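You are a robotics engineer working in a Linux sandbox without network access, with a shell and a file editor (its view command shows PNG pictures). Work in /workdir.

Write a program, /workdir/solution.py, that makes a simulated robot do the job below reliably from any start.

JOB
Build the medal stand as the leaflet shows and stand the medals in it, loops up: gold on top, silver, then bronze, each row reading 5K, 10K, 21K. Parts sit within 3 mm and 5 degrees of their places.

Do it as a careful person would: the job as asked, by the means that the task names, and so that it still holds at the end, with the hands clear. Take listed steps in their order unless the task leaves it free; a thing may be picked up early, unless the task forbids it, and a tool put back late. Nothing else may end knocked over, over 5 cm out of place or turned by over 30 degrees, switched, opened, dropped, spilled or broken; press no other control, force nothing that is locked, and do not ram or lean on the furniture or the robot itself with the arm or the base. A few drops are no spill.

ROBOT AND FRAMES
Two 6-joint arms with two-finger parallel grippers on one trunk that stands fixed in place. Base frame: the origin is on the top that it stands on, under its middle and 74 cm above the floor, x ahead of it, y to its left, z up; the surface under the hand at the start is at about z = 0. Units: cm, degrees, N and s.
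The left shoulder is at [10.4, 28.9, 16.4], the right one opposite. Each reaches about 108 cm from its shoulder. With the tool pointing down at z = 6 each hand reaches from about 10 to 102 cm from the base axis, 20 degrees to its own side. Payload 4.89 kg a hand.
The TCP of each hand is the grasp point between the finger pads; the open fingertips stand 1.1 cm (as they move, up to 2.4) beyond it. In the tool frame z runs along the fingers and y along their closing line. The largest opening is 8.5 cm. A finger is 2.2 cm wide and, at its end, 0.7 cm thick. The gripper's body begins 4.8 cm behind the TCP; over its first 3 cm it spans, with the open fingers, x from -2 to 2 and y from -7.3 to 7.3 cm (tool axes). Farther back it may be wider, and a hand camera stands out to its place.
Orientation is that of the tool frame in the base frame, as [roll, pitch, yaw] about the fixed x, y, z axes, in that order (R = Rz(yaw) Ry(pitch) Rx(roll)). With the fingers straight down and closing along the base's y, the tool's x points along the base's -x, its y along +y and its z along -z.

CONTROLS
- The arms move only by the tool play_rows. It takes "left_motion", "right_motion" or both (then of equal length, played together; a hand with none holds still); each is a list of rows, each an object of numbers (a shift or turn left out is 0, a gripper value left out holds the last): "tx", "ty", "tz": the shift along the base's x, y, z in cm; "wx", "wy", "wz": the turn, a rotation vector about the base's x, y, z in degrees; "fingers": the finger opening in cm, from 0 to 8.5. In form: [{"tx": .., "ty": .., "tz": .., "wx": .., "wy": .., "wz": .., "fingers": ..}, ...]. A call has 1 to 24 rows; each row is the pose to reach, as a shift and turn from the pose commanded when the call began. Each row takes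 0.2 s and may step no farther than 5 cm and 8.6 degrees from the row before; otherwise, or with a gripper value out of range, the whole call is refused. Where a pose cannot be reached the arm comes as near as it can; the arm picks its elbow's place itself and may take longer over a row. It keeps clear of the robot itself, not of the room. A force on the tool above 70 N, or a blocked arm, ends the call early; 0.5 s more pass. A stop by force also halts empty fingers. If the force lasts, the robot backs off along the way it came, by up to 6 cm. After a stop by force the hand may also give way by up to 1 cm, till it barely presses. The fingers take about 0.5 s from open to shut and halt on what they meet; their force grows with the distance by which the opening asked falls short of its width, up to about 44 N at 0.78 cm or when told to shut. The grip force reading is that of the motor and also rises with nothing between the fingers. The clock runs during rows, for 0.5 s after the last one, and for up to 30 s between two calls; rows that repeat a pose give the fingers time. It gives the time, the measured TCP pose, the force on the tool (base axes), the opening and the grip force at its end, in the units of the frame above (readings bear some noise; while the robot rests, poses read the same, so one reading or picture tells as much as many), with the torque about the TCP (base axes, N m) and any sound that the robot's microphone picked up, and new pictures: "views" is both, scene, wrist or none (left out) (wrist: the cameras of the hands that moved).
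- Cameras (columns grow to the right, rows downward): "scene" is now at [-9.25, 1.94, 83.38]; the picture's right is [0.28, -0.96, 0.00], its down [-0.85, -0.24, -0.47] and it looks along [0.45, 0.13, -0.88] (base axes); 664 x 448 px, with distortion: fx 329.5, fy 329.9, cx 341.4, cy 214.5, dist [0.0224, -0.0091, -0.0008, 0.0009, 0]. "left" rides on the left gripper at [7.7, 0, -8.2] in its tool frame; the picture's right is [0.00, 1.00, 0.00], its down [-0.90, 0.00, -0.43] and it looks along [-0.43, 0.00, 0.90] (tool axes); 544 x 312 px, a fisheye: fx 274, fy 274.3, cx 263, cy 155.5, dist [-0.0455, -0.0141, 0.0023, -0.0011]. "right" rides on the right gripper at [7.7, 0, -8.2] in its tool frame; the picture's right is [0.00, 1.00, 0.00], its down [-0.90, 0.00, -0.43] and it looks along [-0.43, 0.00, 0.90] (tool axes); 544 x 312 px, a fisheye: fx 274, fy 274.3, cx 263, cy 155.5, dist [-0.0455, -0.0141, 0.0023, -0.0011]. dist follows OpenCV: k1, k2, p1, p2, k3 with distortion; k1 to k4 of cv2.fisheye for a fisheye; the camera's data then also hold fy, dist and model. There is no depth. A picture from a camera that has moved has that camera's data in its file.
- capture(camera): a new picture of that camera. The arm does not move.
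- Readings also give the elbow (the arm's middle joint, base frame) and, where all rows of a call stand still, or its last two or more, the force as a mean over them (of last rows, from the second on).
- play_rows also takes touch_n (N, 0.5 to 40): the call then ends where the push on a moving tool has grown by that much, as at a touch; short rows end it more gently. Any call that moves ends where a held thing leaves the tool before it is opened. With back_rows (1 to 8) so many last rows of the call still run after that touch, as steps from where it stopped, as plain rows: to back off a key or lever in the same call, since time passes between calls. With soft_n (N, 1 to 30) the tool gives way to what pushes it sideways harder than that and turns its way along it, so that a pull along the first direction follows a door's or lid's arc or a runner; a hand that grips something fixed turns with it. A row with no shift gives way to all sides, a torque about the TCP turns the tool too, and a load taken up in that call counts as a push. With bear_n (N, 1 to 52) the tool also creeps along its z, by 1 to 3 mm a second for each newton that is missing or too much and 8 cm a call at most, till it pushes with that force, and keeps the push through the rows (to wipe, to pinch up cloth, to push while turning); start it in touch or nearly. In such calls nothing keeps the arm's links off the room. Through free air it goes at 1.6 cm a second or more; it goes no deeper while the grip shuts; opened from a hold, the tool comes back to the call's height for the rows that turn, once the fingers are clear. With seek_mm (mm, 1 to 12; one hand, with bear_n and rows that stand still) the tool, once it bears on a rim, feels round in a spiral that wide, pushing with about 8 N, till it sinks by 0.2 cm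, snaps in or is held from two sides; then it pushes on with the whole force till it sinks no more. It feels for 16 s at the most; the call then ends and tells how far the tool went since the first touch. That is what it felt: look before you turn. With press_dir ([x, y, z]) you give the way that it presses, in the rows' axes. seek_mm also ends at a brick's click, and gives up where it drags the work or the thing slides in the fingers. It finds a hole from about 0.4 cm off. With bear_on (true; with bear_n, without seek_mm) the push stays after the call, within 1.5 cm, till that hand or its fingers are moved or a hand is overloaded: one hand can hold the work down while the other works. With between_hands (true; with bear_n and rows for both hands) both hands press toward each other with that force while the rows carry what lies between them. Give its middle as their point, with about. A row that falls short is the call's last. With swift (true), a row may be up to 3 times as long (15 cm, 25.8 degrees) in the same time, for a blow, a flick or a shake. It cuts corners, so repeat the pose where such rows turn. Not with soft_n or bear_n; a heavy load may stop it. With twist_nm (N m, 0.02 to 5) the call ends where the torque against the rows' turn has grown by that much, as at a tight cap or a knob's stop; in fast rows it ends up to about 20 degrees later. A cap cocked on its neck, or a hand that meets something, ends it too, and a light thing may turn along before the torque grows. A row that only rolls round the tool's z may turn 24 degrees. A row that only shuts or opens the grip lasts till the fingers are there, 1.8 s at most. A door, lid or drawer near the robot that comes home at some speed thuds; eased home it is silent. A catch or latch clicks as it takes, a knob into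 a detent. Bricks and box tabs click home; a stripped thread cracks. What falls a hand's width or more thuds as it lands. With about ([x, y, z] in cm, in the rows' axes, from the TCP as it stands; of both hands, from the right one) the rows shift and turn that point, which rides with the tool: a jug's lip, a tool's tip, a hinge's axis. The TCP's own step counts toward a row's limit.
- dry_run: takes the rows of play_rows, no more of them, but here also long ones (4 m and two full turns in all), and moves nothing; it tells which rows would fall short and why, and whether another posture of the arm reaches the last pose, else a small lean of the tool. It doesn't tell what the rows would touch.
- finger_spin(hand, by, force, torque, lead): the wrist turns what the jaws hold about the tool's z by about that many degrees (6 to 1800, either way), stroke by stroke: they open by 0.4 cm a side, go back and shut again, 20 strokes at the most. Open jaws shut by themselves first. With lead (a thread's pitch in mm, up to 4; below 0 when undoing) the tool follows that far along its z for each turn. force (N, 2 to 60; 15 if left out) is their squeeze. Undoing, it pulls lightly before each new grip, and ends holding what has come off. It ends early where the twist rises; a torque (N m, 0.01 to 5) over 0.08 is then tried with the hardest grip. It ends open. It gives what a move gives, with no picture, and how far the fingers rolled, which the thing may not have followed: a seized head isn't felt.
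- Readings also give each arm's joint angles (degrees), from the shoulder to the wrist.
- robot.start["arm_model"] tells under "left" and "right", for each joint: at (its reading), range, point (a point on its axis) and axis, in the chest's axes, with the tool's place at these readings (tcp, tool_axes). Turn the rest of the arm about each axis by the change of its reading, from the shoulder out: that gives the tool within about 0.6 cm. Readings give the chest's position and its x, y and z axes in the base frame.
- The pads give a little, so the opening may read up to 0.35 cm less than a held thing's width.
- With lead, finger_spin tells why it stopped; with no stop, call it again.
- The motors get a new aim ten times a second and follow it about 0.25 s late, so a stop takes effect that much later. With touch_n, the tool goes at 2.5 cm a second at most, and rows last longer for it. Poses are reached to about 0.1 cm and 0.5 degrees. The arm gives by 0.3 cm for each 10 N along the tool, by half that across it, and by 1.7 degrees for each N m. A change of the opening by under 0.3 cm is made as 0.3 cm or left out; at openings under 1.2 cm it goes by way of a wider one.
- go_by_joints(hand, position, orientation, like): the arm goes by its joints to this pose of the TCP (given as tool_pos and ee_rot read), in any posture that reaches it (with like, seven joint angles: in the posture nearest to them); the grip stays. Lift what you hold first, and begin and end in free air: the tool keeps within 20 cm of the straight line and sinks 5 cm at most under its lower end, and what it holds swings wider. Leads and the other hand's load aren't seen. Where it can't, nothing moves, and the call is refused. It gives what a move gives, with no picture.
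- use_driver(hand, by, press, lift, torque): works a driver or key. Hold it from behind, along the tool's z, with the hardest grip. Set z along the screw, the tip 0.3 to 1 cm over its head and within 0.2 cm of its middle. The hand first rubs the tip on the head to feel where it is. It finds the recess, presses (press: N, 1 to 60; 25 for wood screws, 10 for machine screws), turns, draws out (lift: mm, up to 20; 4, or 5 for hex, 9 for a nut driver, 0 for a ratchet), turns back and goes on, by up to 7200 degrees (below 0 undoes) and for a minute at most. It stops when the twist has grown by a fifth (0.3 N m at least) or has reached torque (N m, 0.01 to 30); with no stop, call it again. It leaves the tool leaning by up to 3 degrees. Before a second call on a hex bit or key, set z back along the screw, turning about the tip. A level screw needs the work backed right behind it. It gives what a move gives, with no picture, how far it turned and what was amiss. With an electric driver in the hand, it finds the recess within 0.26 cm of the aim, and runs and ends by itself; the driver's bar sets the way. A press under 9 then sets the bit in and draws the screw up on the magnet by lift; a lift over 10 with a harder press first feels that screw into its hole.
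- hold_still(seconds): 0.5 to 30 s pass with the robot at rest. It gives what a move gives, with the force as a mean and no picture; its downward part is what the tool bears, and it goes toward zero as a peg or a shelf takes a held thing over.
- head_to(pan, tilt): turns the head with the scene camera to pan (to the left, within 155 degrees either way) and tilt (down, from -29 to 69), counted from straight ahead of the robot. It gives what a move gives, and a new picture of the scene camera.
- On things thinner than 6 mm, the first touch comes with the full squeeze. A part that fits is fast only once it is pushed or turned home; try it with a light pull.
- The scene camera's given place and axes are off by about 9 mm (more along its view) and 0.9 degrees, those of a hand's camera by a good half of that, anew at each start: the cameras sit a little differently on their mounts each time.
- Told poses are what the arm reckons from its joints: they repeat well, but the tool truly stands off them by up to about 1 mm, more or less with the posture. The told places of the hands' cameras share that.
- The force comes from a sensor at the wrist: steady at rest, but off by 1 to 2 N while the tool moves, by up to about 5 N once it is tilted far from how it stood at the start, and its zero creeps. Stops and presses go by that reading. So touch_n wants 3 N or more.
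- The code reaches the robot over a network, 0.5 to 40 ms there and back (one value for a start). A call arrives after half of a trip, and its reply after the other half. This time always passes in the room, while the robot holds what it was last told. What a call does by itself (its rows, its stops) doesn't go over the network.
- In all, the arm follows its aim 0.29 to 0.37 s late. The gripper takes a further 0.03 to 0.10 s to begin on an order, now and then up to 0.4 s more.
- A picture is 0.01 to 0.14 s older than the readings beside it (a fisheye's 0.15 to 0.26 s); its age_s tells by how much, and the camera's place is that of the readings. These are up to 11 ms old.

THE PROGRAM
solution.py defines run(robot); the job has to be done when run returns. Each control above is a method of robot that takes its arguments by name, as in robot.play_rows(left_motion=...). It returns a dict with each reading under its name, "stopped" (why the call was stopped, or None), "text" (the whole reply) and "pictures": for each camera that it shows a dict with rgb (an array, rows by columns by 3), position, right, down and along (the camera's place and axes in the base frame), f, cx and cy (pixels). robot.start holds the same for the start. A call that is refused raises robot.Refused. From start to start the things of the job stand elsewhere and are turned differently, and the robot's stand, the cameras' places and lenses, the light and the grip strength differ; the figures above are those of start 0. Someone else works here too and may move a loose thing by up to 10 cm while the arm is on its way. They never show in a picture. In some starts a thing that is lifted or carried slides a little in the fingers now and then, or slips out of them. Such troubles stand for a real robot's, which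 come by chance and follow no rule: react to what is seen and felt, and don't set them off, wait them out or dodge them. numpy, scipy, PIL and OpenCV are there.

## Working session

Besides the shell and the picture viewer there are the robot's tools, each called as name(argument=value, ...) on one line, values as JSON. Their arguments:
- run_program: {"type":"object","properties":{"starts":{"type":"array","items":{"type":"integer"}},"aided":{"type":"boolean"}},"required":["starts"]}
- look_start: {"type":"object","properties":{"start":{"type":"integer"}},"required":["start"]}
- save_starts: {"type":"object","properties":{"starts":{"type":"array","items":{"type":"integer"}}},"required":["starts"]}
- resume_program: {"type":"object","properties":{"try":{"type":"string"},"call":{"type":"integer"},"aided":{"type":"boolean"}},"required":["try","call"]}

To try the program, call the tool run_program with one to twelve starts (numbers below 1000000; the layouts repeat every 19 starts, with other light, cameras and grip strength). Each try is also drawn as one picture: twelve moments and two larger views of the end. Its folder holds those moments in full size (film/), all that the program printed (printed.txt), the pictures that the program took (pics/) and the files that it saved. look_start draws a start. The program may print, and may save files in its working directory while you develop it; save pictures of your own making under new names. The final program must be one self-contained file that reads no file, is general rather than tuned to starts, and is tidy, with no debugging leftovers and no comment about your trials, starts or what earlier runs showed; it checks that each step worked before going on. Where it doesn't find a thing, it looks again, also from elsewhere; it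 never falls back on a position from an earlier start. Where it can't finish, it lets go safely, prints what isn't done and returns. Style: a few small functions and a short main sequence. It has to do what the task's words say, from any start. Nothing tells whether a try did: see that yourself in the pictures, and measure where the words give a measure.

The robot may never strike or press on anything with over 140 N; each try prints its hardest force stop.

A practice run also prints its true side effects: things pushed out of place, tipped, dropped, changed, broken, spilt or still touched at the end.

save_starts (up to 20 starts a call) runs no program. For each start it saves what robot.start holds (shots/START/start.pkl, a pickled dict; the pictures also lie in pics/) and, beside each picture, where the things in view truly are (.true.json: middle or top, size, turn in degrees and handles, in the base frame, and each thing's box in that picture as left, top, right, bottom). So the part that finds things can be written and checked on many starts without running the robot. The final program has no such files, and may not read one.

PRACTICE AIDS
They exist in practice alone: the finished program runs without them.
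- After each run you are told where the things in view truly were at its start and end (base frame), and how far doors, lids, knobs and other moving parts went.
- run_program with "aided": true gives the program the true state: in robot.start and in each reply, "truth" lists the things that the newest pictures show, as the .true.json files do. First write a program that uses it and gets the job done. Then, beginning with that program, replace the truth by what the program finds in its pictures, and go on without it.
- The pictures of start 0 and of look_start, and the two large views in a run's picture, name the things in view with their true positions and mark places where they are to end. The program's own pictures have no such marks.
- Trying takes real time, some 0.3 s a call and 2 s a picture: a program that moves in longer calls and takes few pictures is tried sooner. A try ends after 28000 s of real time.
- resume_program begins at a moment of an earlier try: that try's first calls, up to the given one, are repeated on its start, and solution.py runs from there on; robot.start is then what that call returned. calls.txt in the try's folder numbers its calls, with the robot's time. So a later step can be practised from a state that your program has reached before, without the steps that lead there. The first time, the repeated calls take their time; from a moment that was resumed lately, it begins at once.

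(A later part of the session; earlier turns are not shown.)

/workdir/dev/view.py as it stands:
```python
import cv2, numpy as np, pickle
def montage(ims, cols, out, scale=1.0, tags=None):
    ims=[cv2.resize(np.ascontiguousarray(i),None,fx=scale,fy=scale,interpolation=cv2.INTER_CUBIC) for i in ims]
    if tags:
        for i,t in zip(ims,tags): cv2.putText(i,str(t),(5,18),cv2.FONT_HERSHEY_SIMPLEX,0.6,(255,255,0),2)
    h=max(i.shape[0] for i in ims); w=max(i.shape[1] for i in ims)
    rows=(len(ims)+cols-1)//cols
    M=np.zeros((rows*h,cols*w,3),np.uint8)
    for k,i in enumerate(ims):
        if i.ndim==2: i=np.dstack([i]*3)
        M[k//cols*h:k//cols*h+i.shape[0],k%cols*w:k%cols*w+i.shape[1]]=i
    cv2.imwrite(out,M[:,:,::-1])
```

View /workdir/pics/a.png

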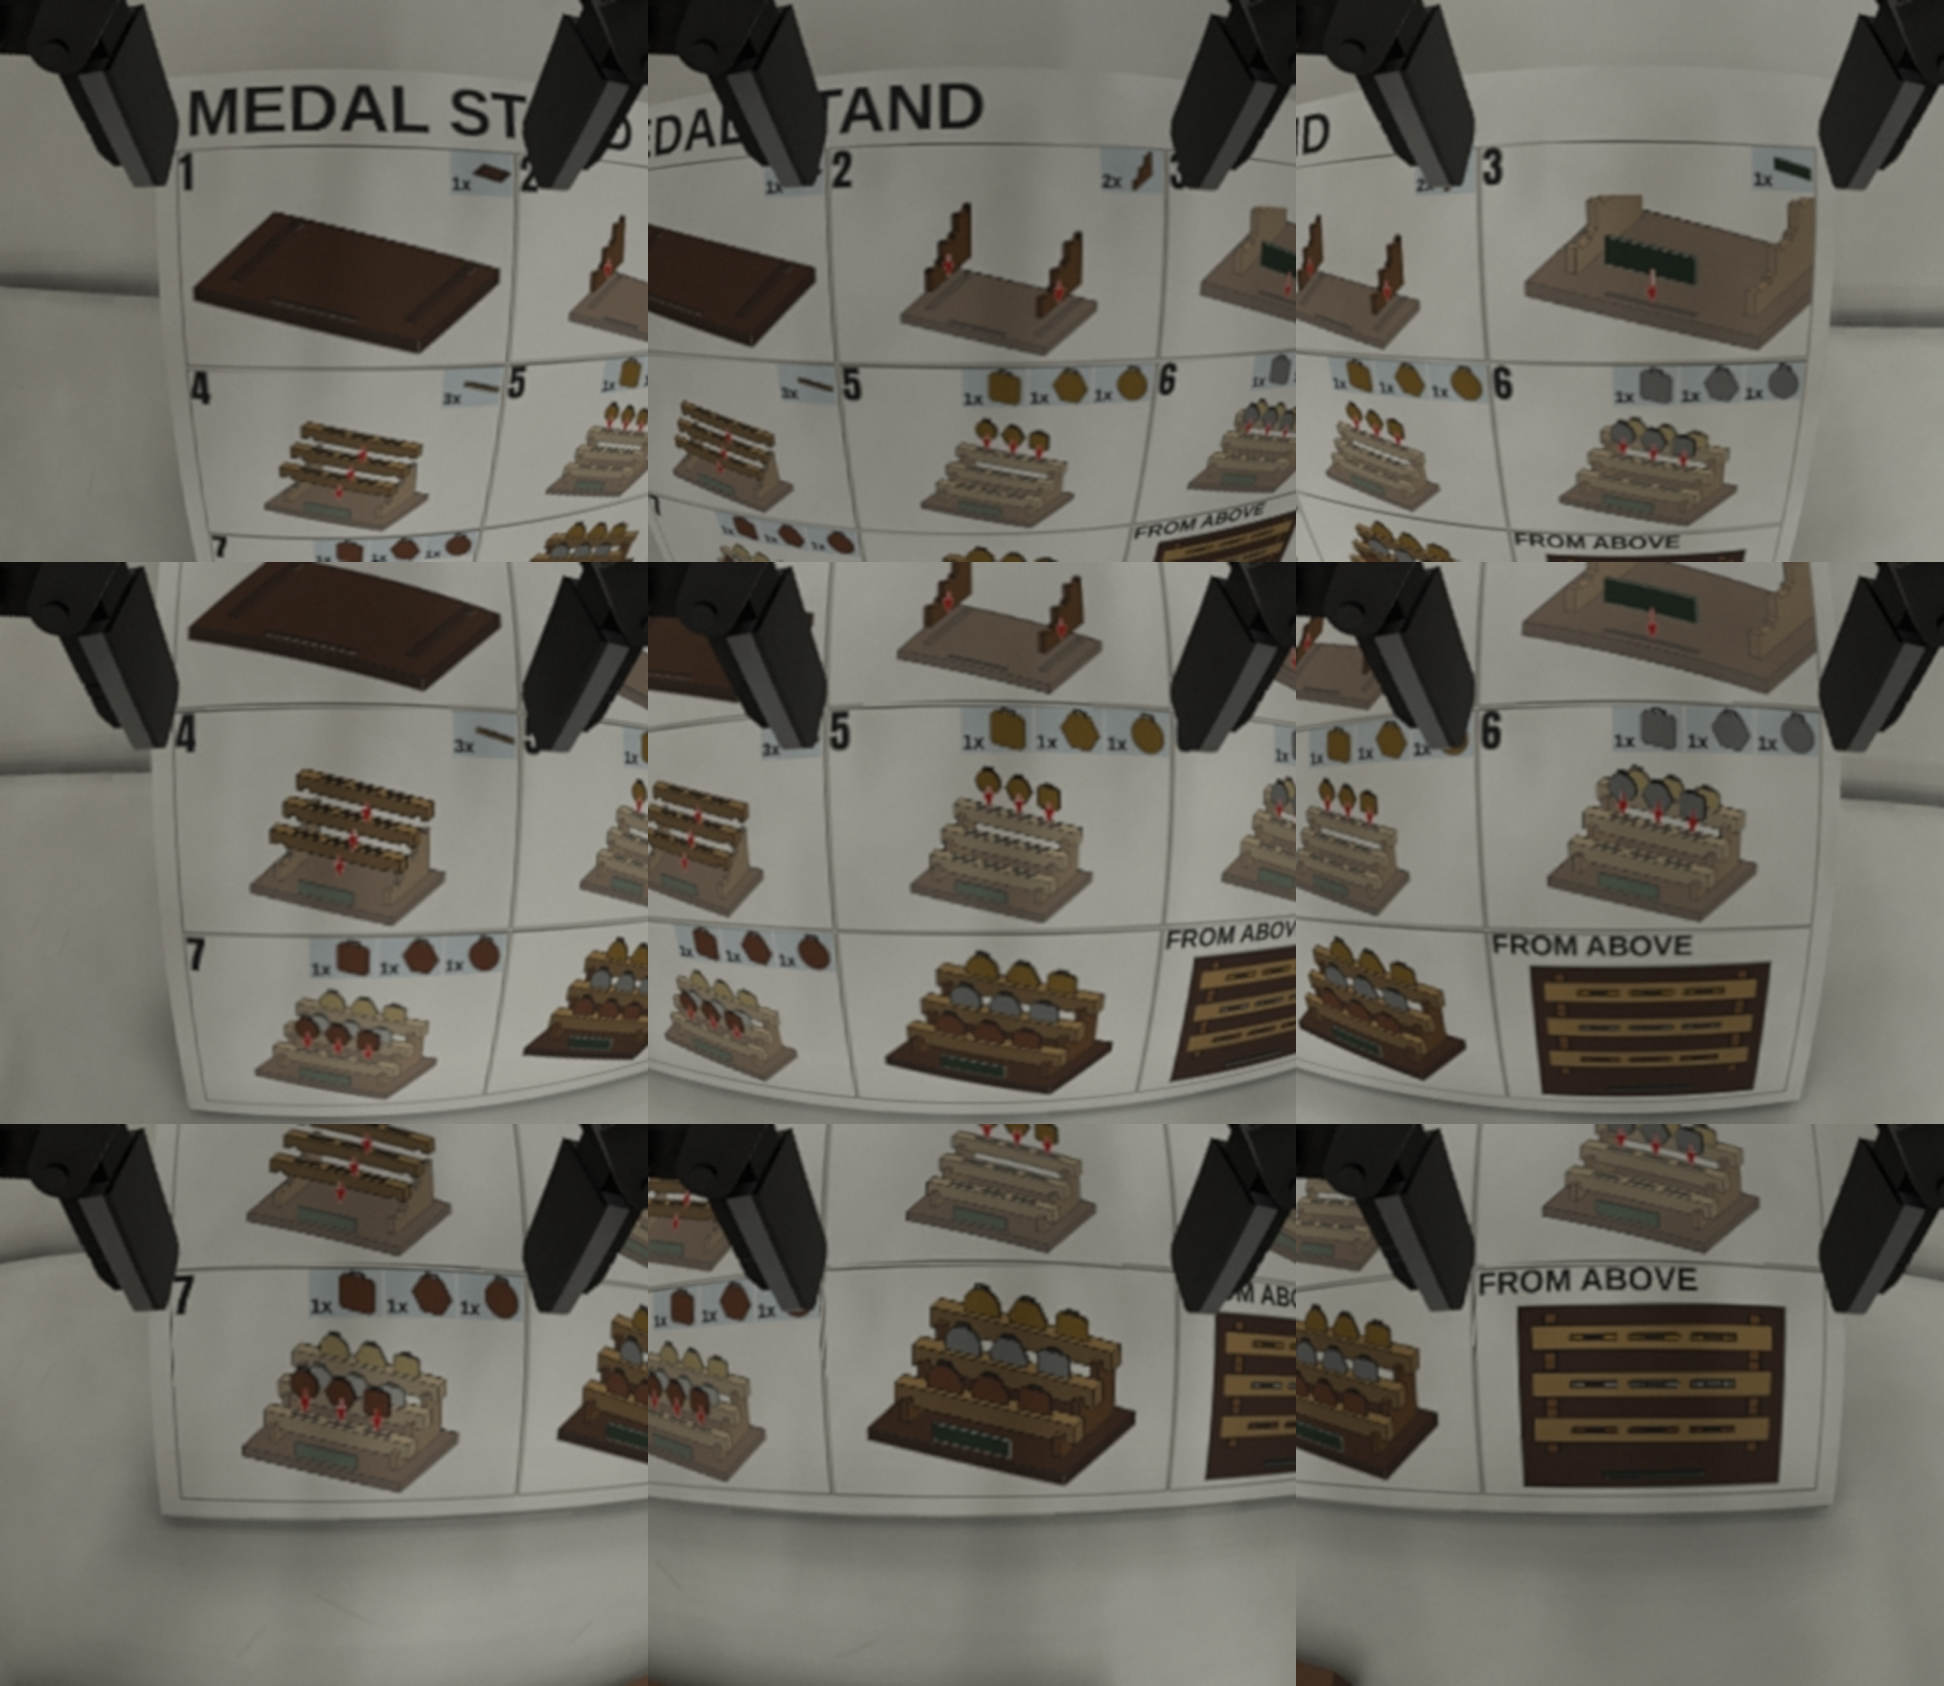

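View /workdir/runs/003_start15/film.png

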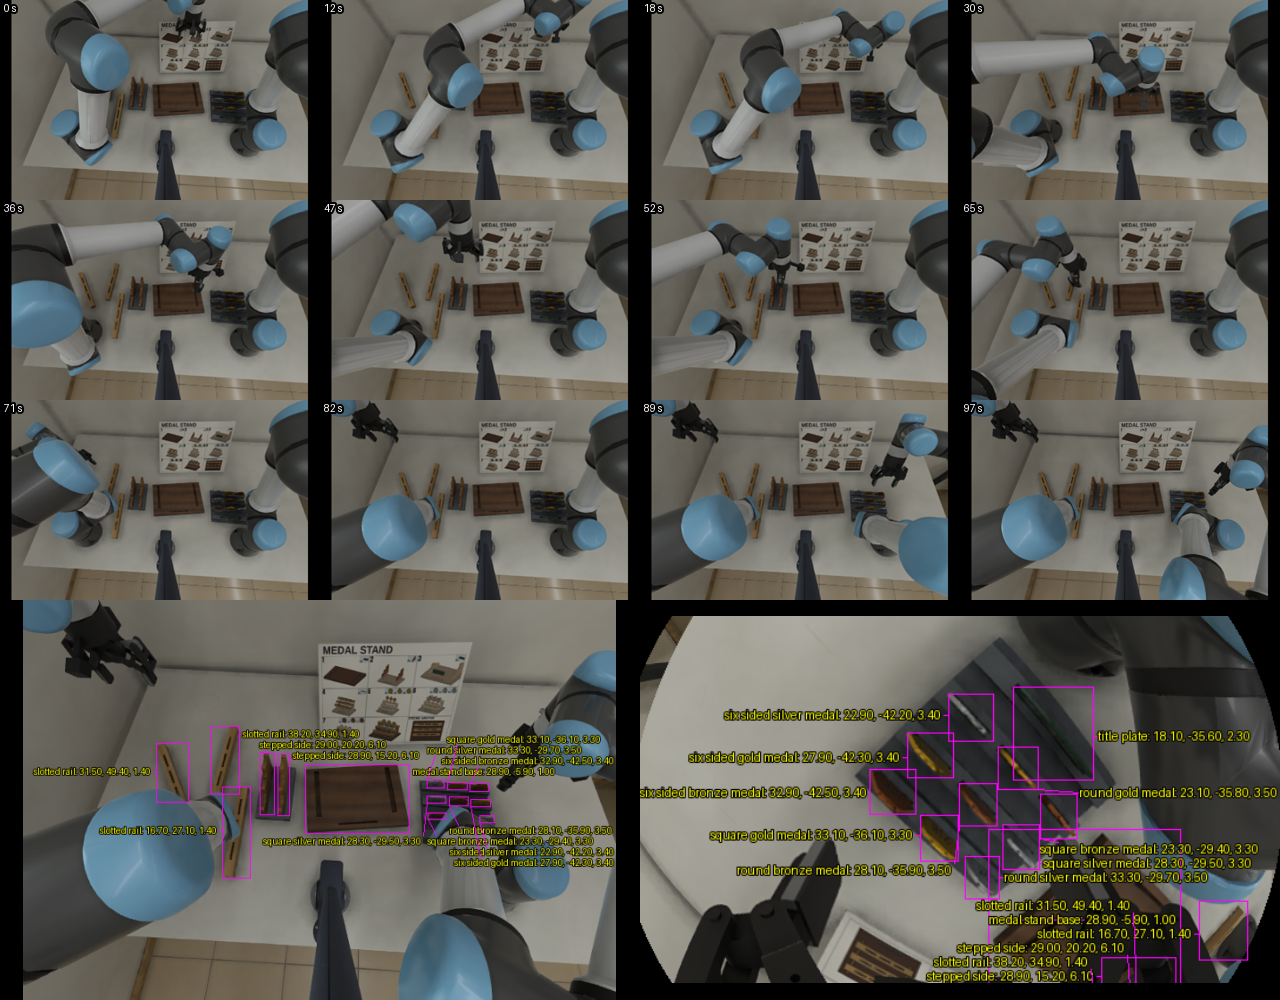

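```bash
cd /workdir; python3 -c "
import sys; sys.path.insert(0,'dev')
from view import *
log=pickle.load(open('runs/003_start15/log.pkl','rb'))
def g(im): return (255*(im/255.)**0.65).astype(np.uint8)
def m(a,b,o,c=3,s=1.2): montage([g(l['pic']['rgb'][::-1,::-1]) for l in log[a:b]],c,o,s,[l['tag'] for l in log[a:b]])
m(10,16,'pics/a.png');m(16,24,'pics/b.png');m(24,35,'pics/c.png')
"
```

```text
(no output)
```

View /workdir/pics/a.png

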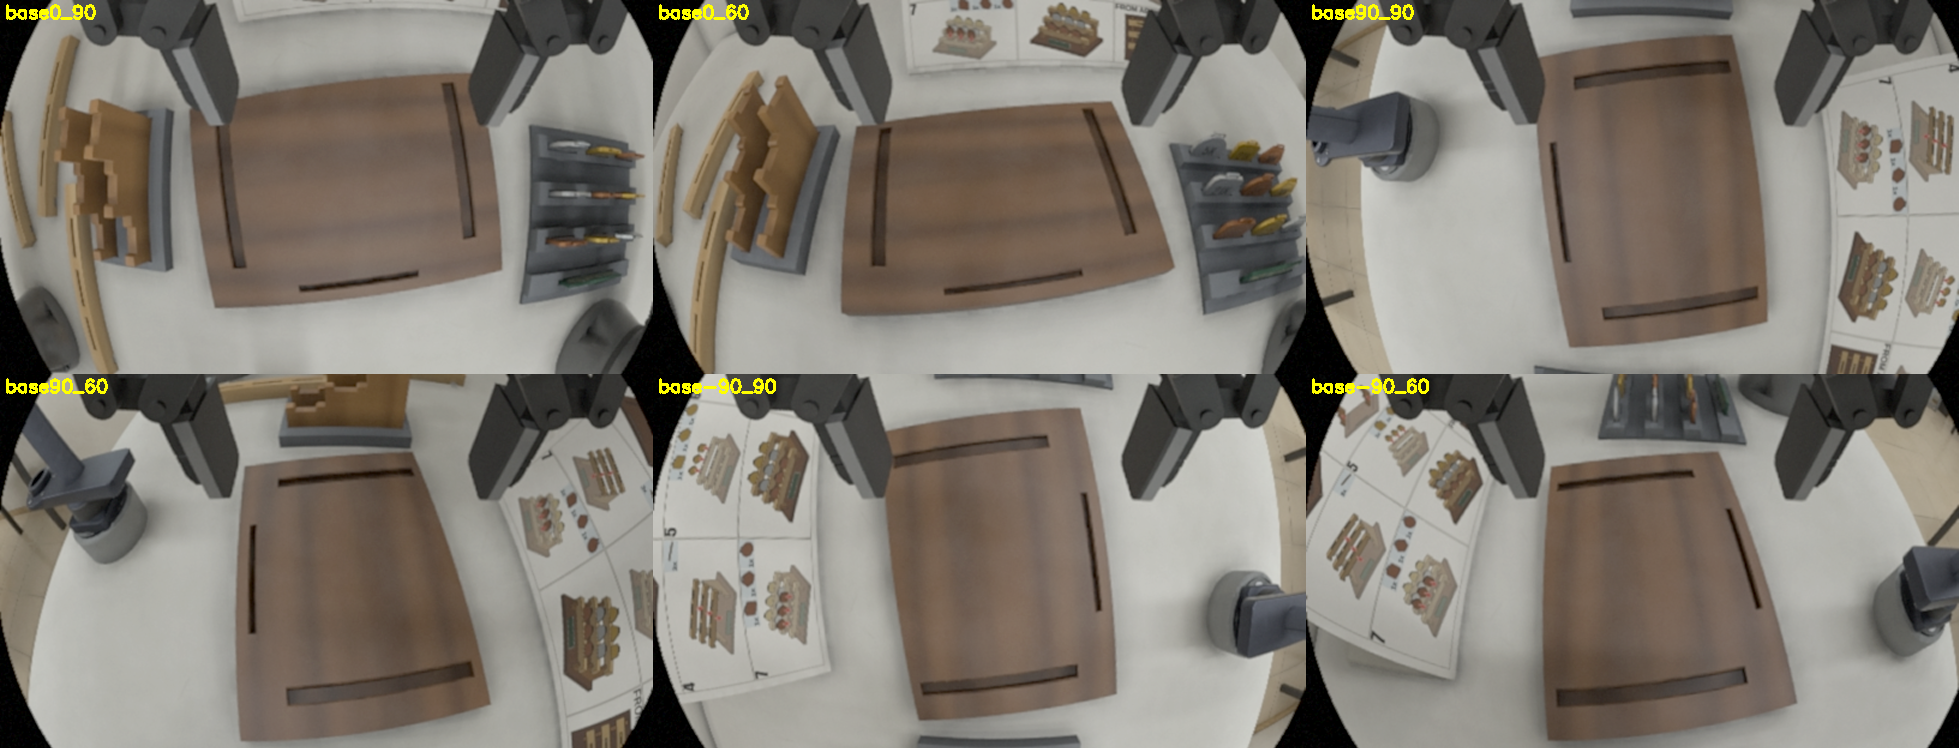

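View /workdir/pics/b.png

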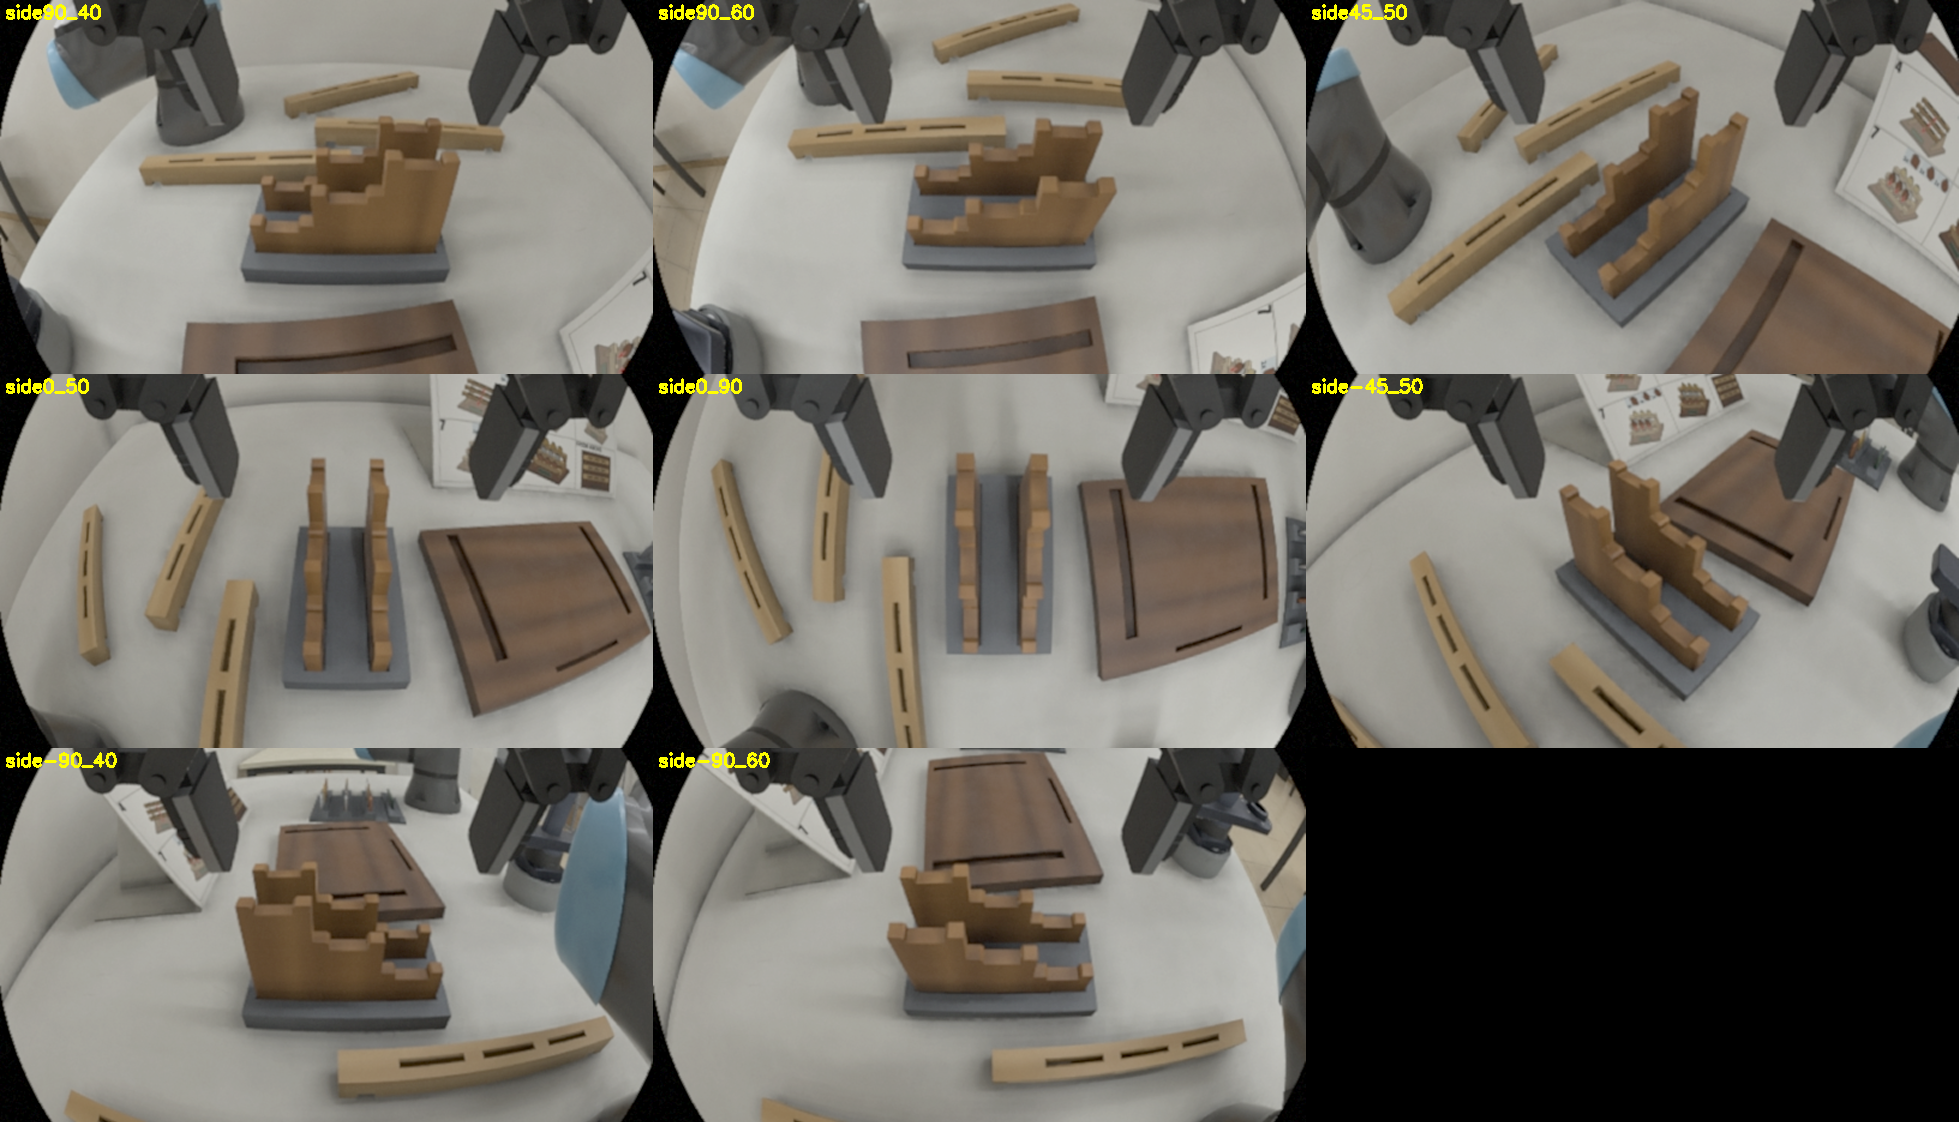

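View /workdir/pics/c.png

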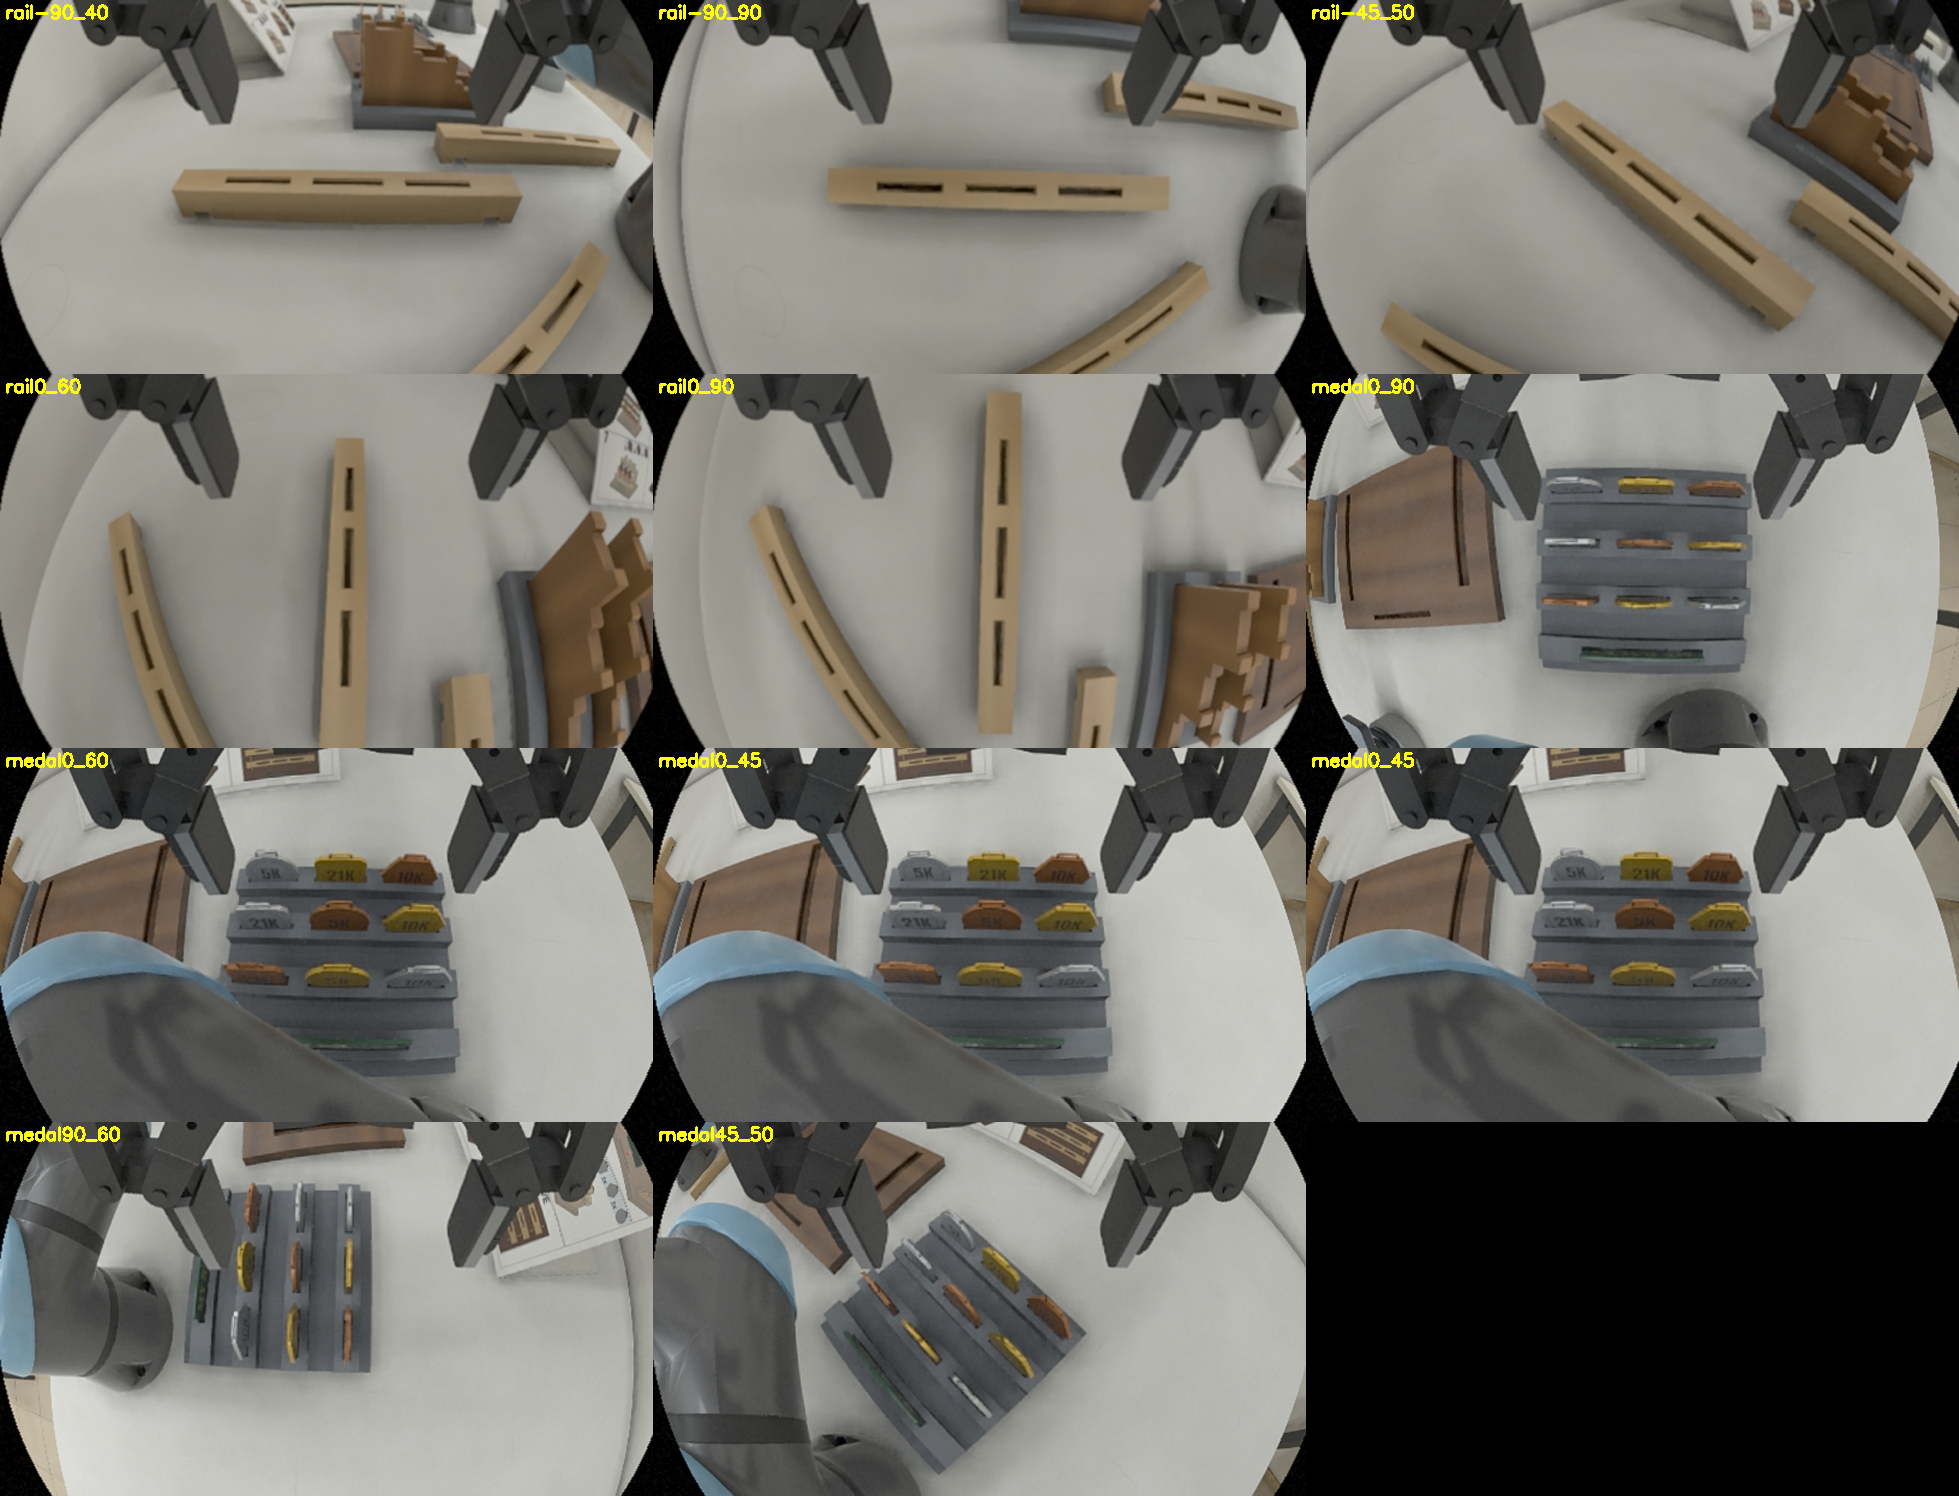

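```bash
cd /workdir; cat > dev/cam.py <<'EOF'
import numpy as np, cv2
from scipy.spatial.transform import Rotation as Rot
def Rz(a): return Rot.from_euler('z', a, degrees=True).as_matrix()
def campose(pic):
    R=np.array([pic['right'],pic['down'],pic['along']],float).T
    u,_,vt=np.linalg.svd(R)
    return np.array(pic['position'],float),u@vt
def project(pic,P,fix=None):
    p,R=campose(pic)
    if fix is not None:
        p=p+R@fix[:3]; R=R@Rot.from_rotvec(fix[3:6],degrees=True).as_matrix()
    Q=(P-p)@R
    r=np.hypot(Q[...,0],Q[...,1])+1e-9
    th=np.arctan2(r,Q[...,2]); k=pic['dist']; t2=th*th
    d=th*(1+t2*(k[0]+t2*(k[1]+t2*(k[2]+t2*k[3]))))/r
    return np.stack([pic['f']*d*Q[...,0]+pic['cx'],pic['fy']*d*Q[...,1]+pic['cy']],-1)
def rect(pic,o,u,v,ur,vr,s=40,fix=None,grid=True):
    a=np.arange(ur[0]*s,ur[1]*s)/s; b=np.arange(vr[1]*s,vr[0]*s,-1)/s
    P=np.array(o)+a[None,:,None]*np.array(u)+b[:,None,None]*np.array(v)
    uv=project(pic,P,fix).astype(np.float32)
    im=cv2.remap(pic['rgb'],uv[...,0],uv[...,1],cv2.INTER_CUBIC)
    im=(255*(im/255.)**0.65).astype(np.uint8)
    if grid:
        for x in range(int(np.ceil(ur[0])),int(ur[1])+1):
            for y in range(int(np.ceil(vr[0])),int(vr[1])+1):
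                c=(int(round((x-ur[0])*s)),int(round((vr[1]-y)*s)))
                cv2.circle(im,c,2 if (x%5 or y%5) else 4,(255,0,0) if (x or y) else (0,255,0),-1)
    return im
EOF
python3 -c "
import sys; sys.path.insert(0,'dev')
from view import *; from cam import *
log=pickle.load(open('runs/003_start15/log.pkl','rb'))
D={l['tag']:l for l in log}
for h in ('base0_90','medal0_90'):
  l=D[h]; print({k:v for k,v in l['pic'].items() if k!='rgb'}); p,R=campose(l['pic']); print(l['pose'][1].T@(p-l['pose'][0]), l['pose'][1].T@R)
R=Rz(-2)
ims=[rect(D['rail-90_90']['pic'],[38.2,34.9,2.8],R[:,0],R[:,1],(-14,14),(-2.5,2.5),60),
rect(D['rail0_90']['pic'],[38.2,34.9,2.8],R[:,0],R[:,1],(-14,14),(-2.5,2.5),60),
rect(D['rail-90_40']['pic'],[38.2,34.9,2.8],R[:,0],R[:,1],(-14,14),(-2.5,2.5),60),
rect(D['rail-90_40']['pic'],[38.2,34.9,0]+R[:,1]*1.3,R[:,0],R[:,2],(-14,14),(-1,4),60)]
montage(ims,1,'pics/a.png')
R=Rz(-90)
ims=[rect(D['side90_40']['pic'],[28.9,15.2-.6,0],R[:,1],R[:,2],(-10,10),(-1,13),50),rect(D['side-90_40']['pic'],[29,20.2+.6,0],R[:,1],R[:,2],(-10,10),(-1,13),50)]
montage(ims,2,'pics/b.png')
"
```

```text
{'position': array([28.89, -5.88, 31.82]), 'right': array([0.0034, 1.    , 0.0018]), 'down': array([ 1.    , -0.0034,  0.002 ]), 'along': array([ 0.002 ,  0.0018, -1.    ]), 'f': 274.0, 'cx': 263.0, 'cy': 155.5, 'fy': 274.3, 'dist': array([-0.0455, -0.0141,  0.0023, -0.0011]), 'model': 'fisheye', 'age_s': 0.259}
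[ 7.59259268  0.04803894 -8.03597092] [[-7.23620608e-04 -9.03226107e-01 -4.29164393e-01]
 [ 9.99999563e-01 -9.07417249e-04  2.23650095e-04]
 [-5.91437777e-04 -4.29164044e-01  9.03226369e-01]]
{'position': array([ 26.  , -35.92,  30.82]), 'right': array([ 2.4e-03,  1.0e+00, -9.0e-04]), 'down': array([ 1.    , -0.0024,  0.001 ]), 'along': array([ 1.e-03, -9.e-04, -1.e+00]), 'f': 274.0, 'cx': 263.0, 'cy': 155.5, 'fy': 274.3, 'dist': array([-0.0455, -0.0141,  0.0023, -0.0011]), 'model': 'fisheye', 'age_s': 0.196}
[ 7.61001826  0.0399521  -8.07659123] [[-9.77313601e-04 -9.02905250e-01 -4.29838521e-01]
 [ 9.99998785e-01 -1.40442423e-03  6.76415879e-04]
 [-1.21441508e-03 -4.29837338e-01  9.02905526e-01]]
```

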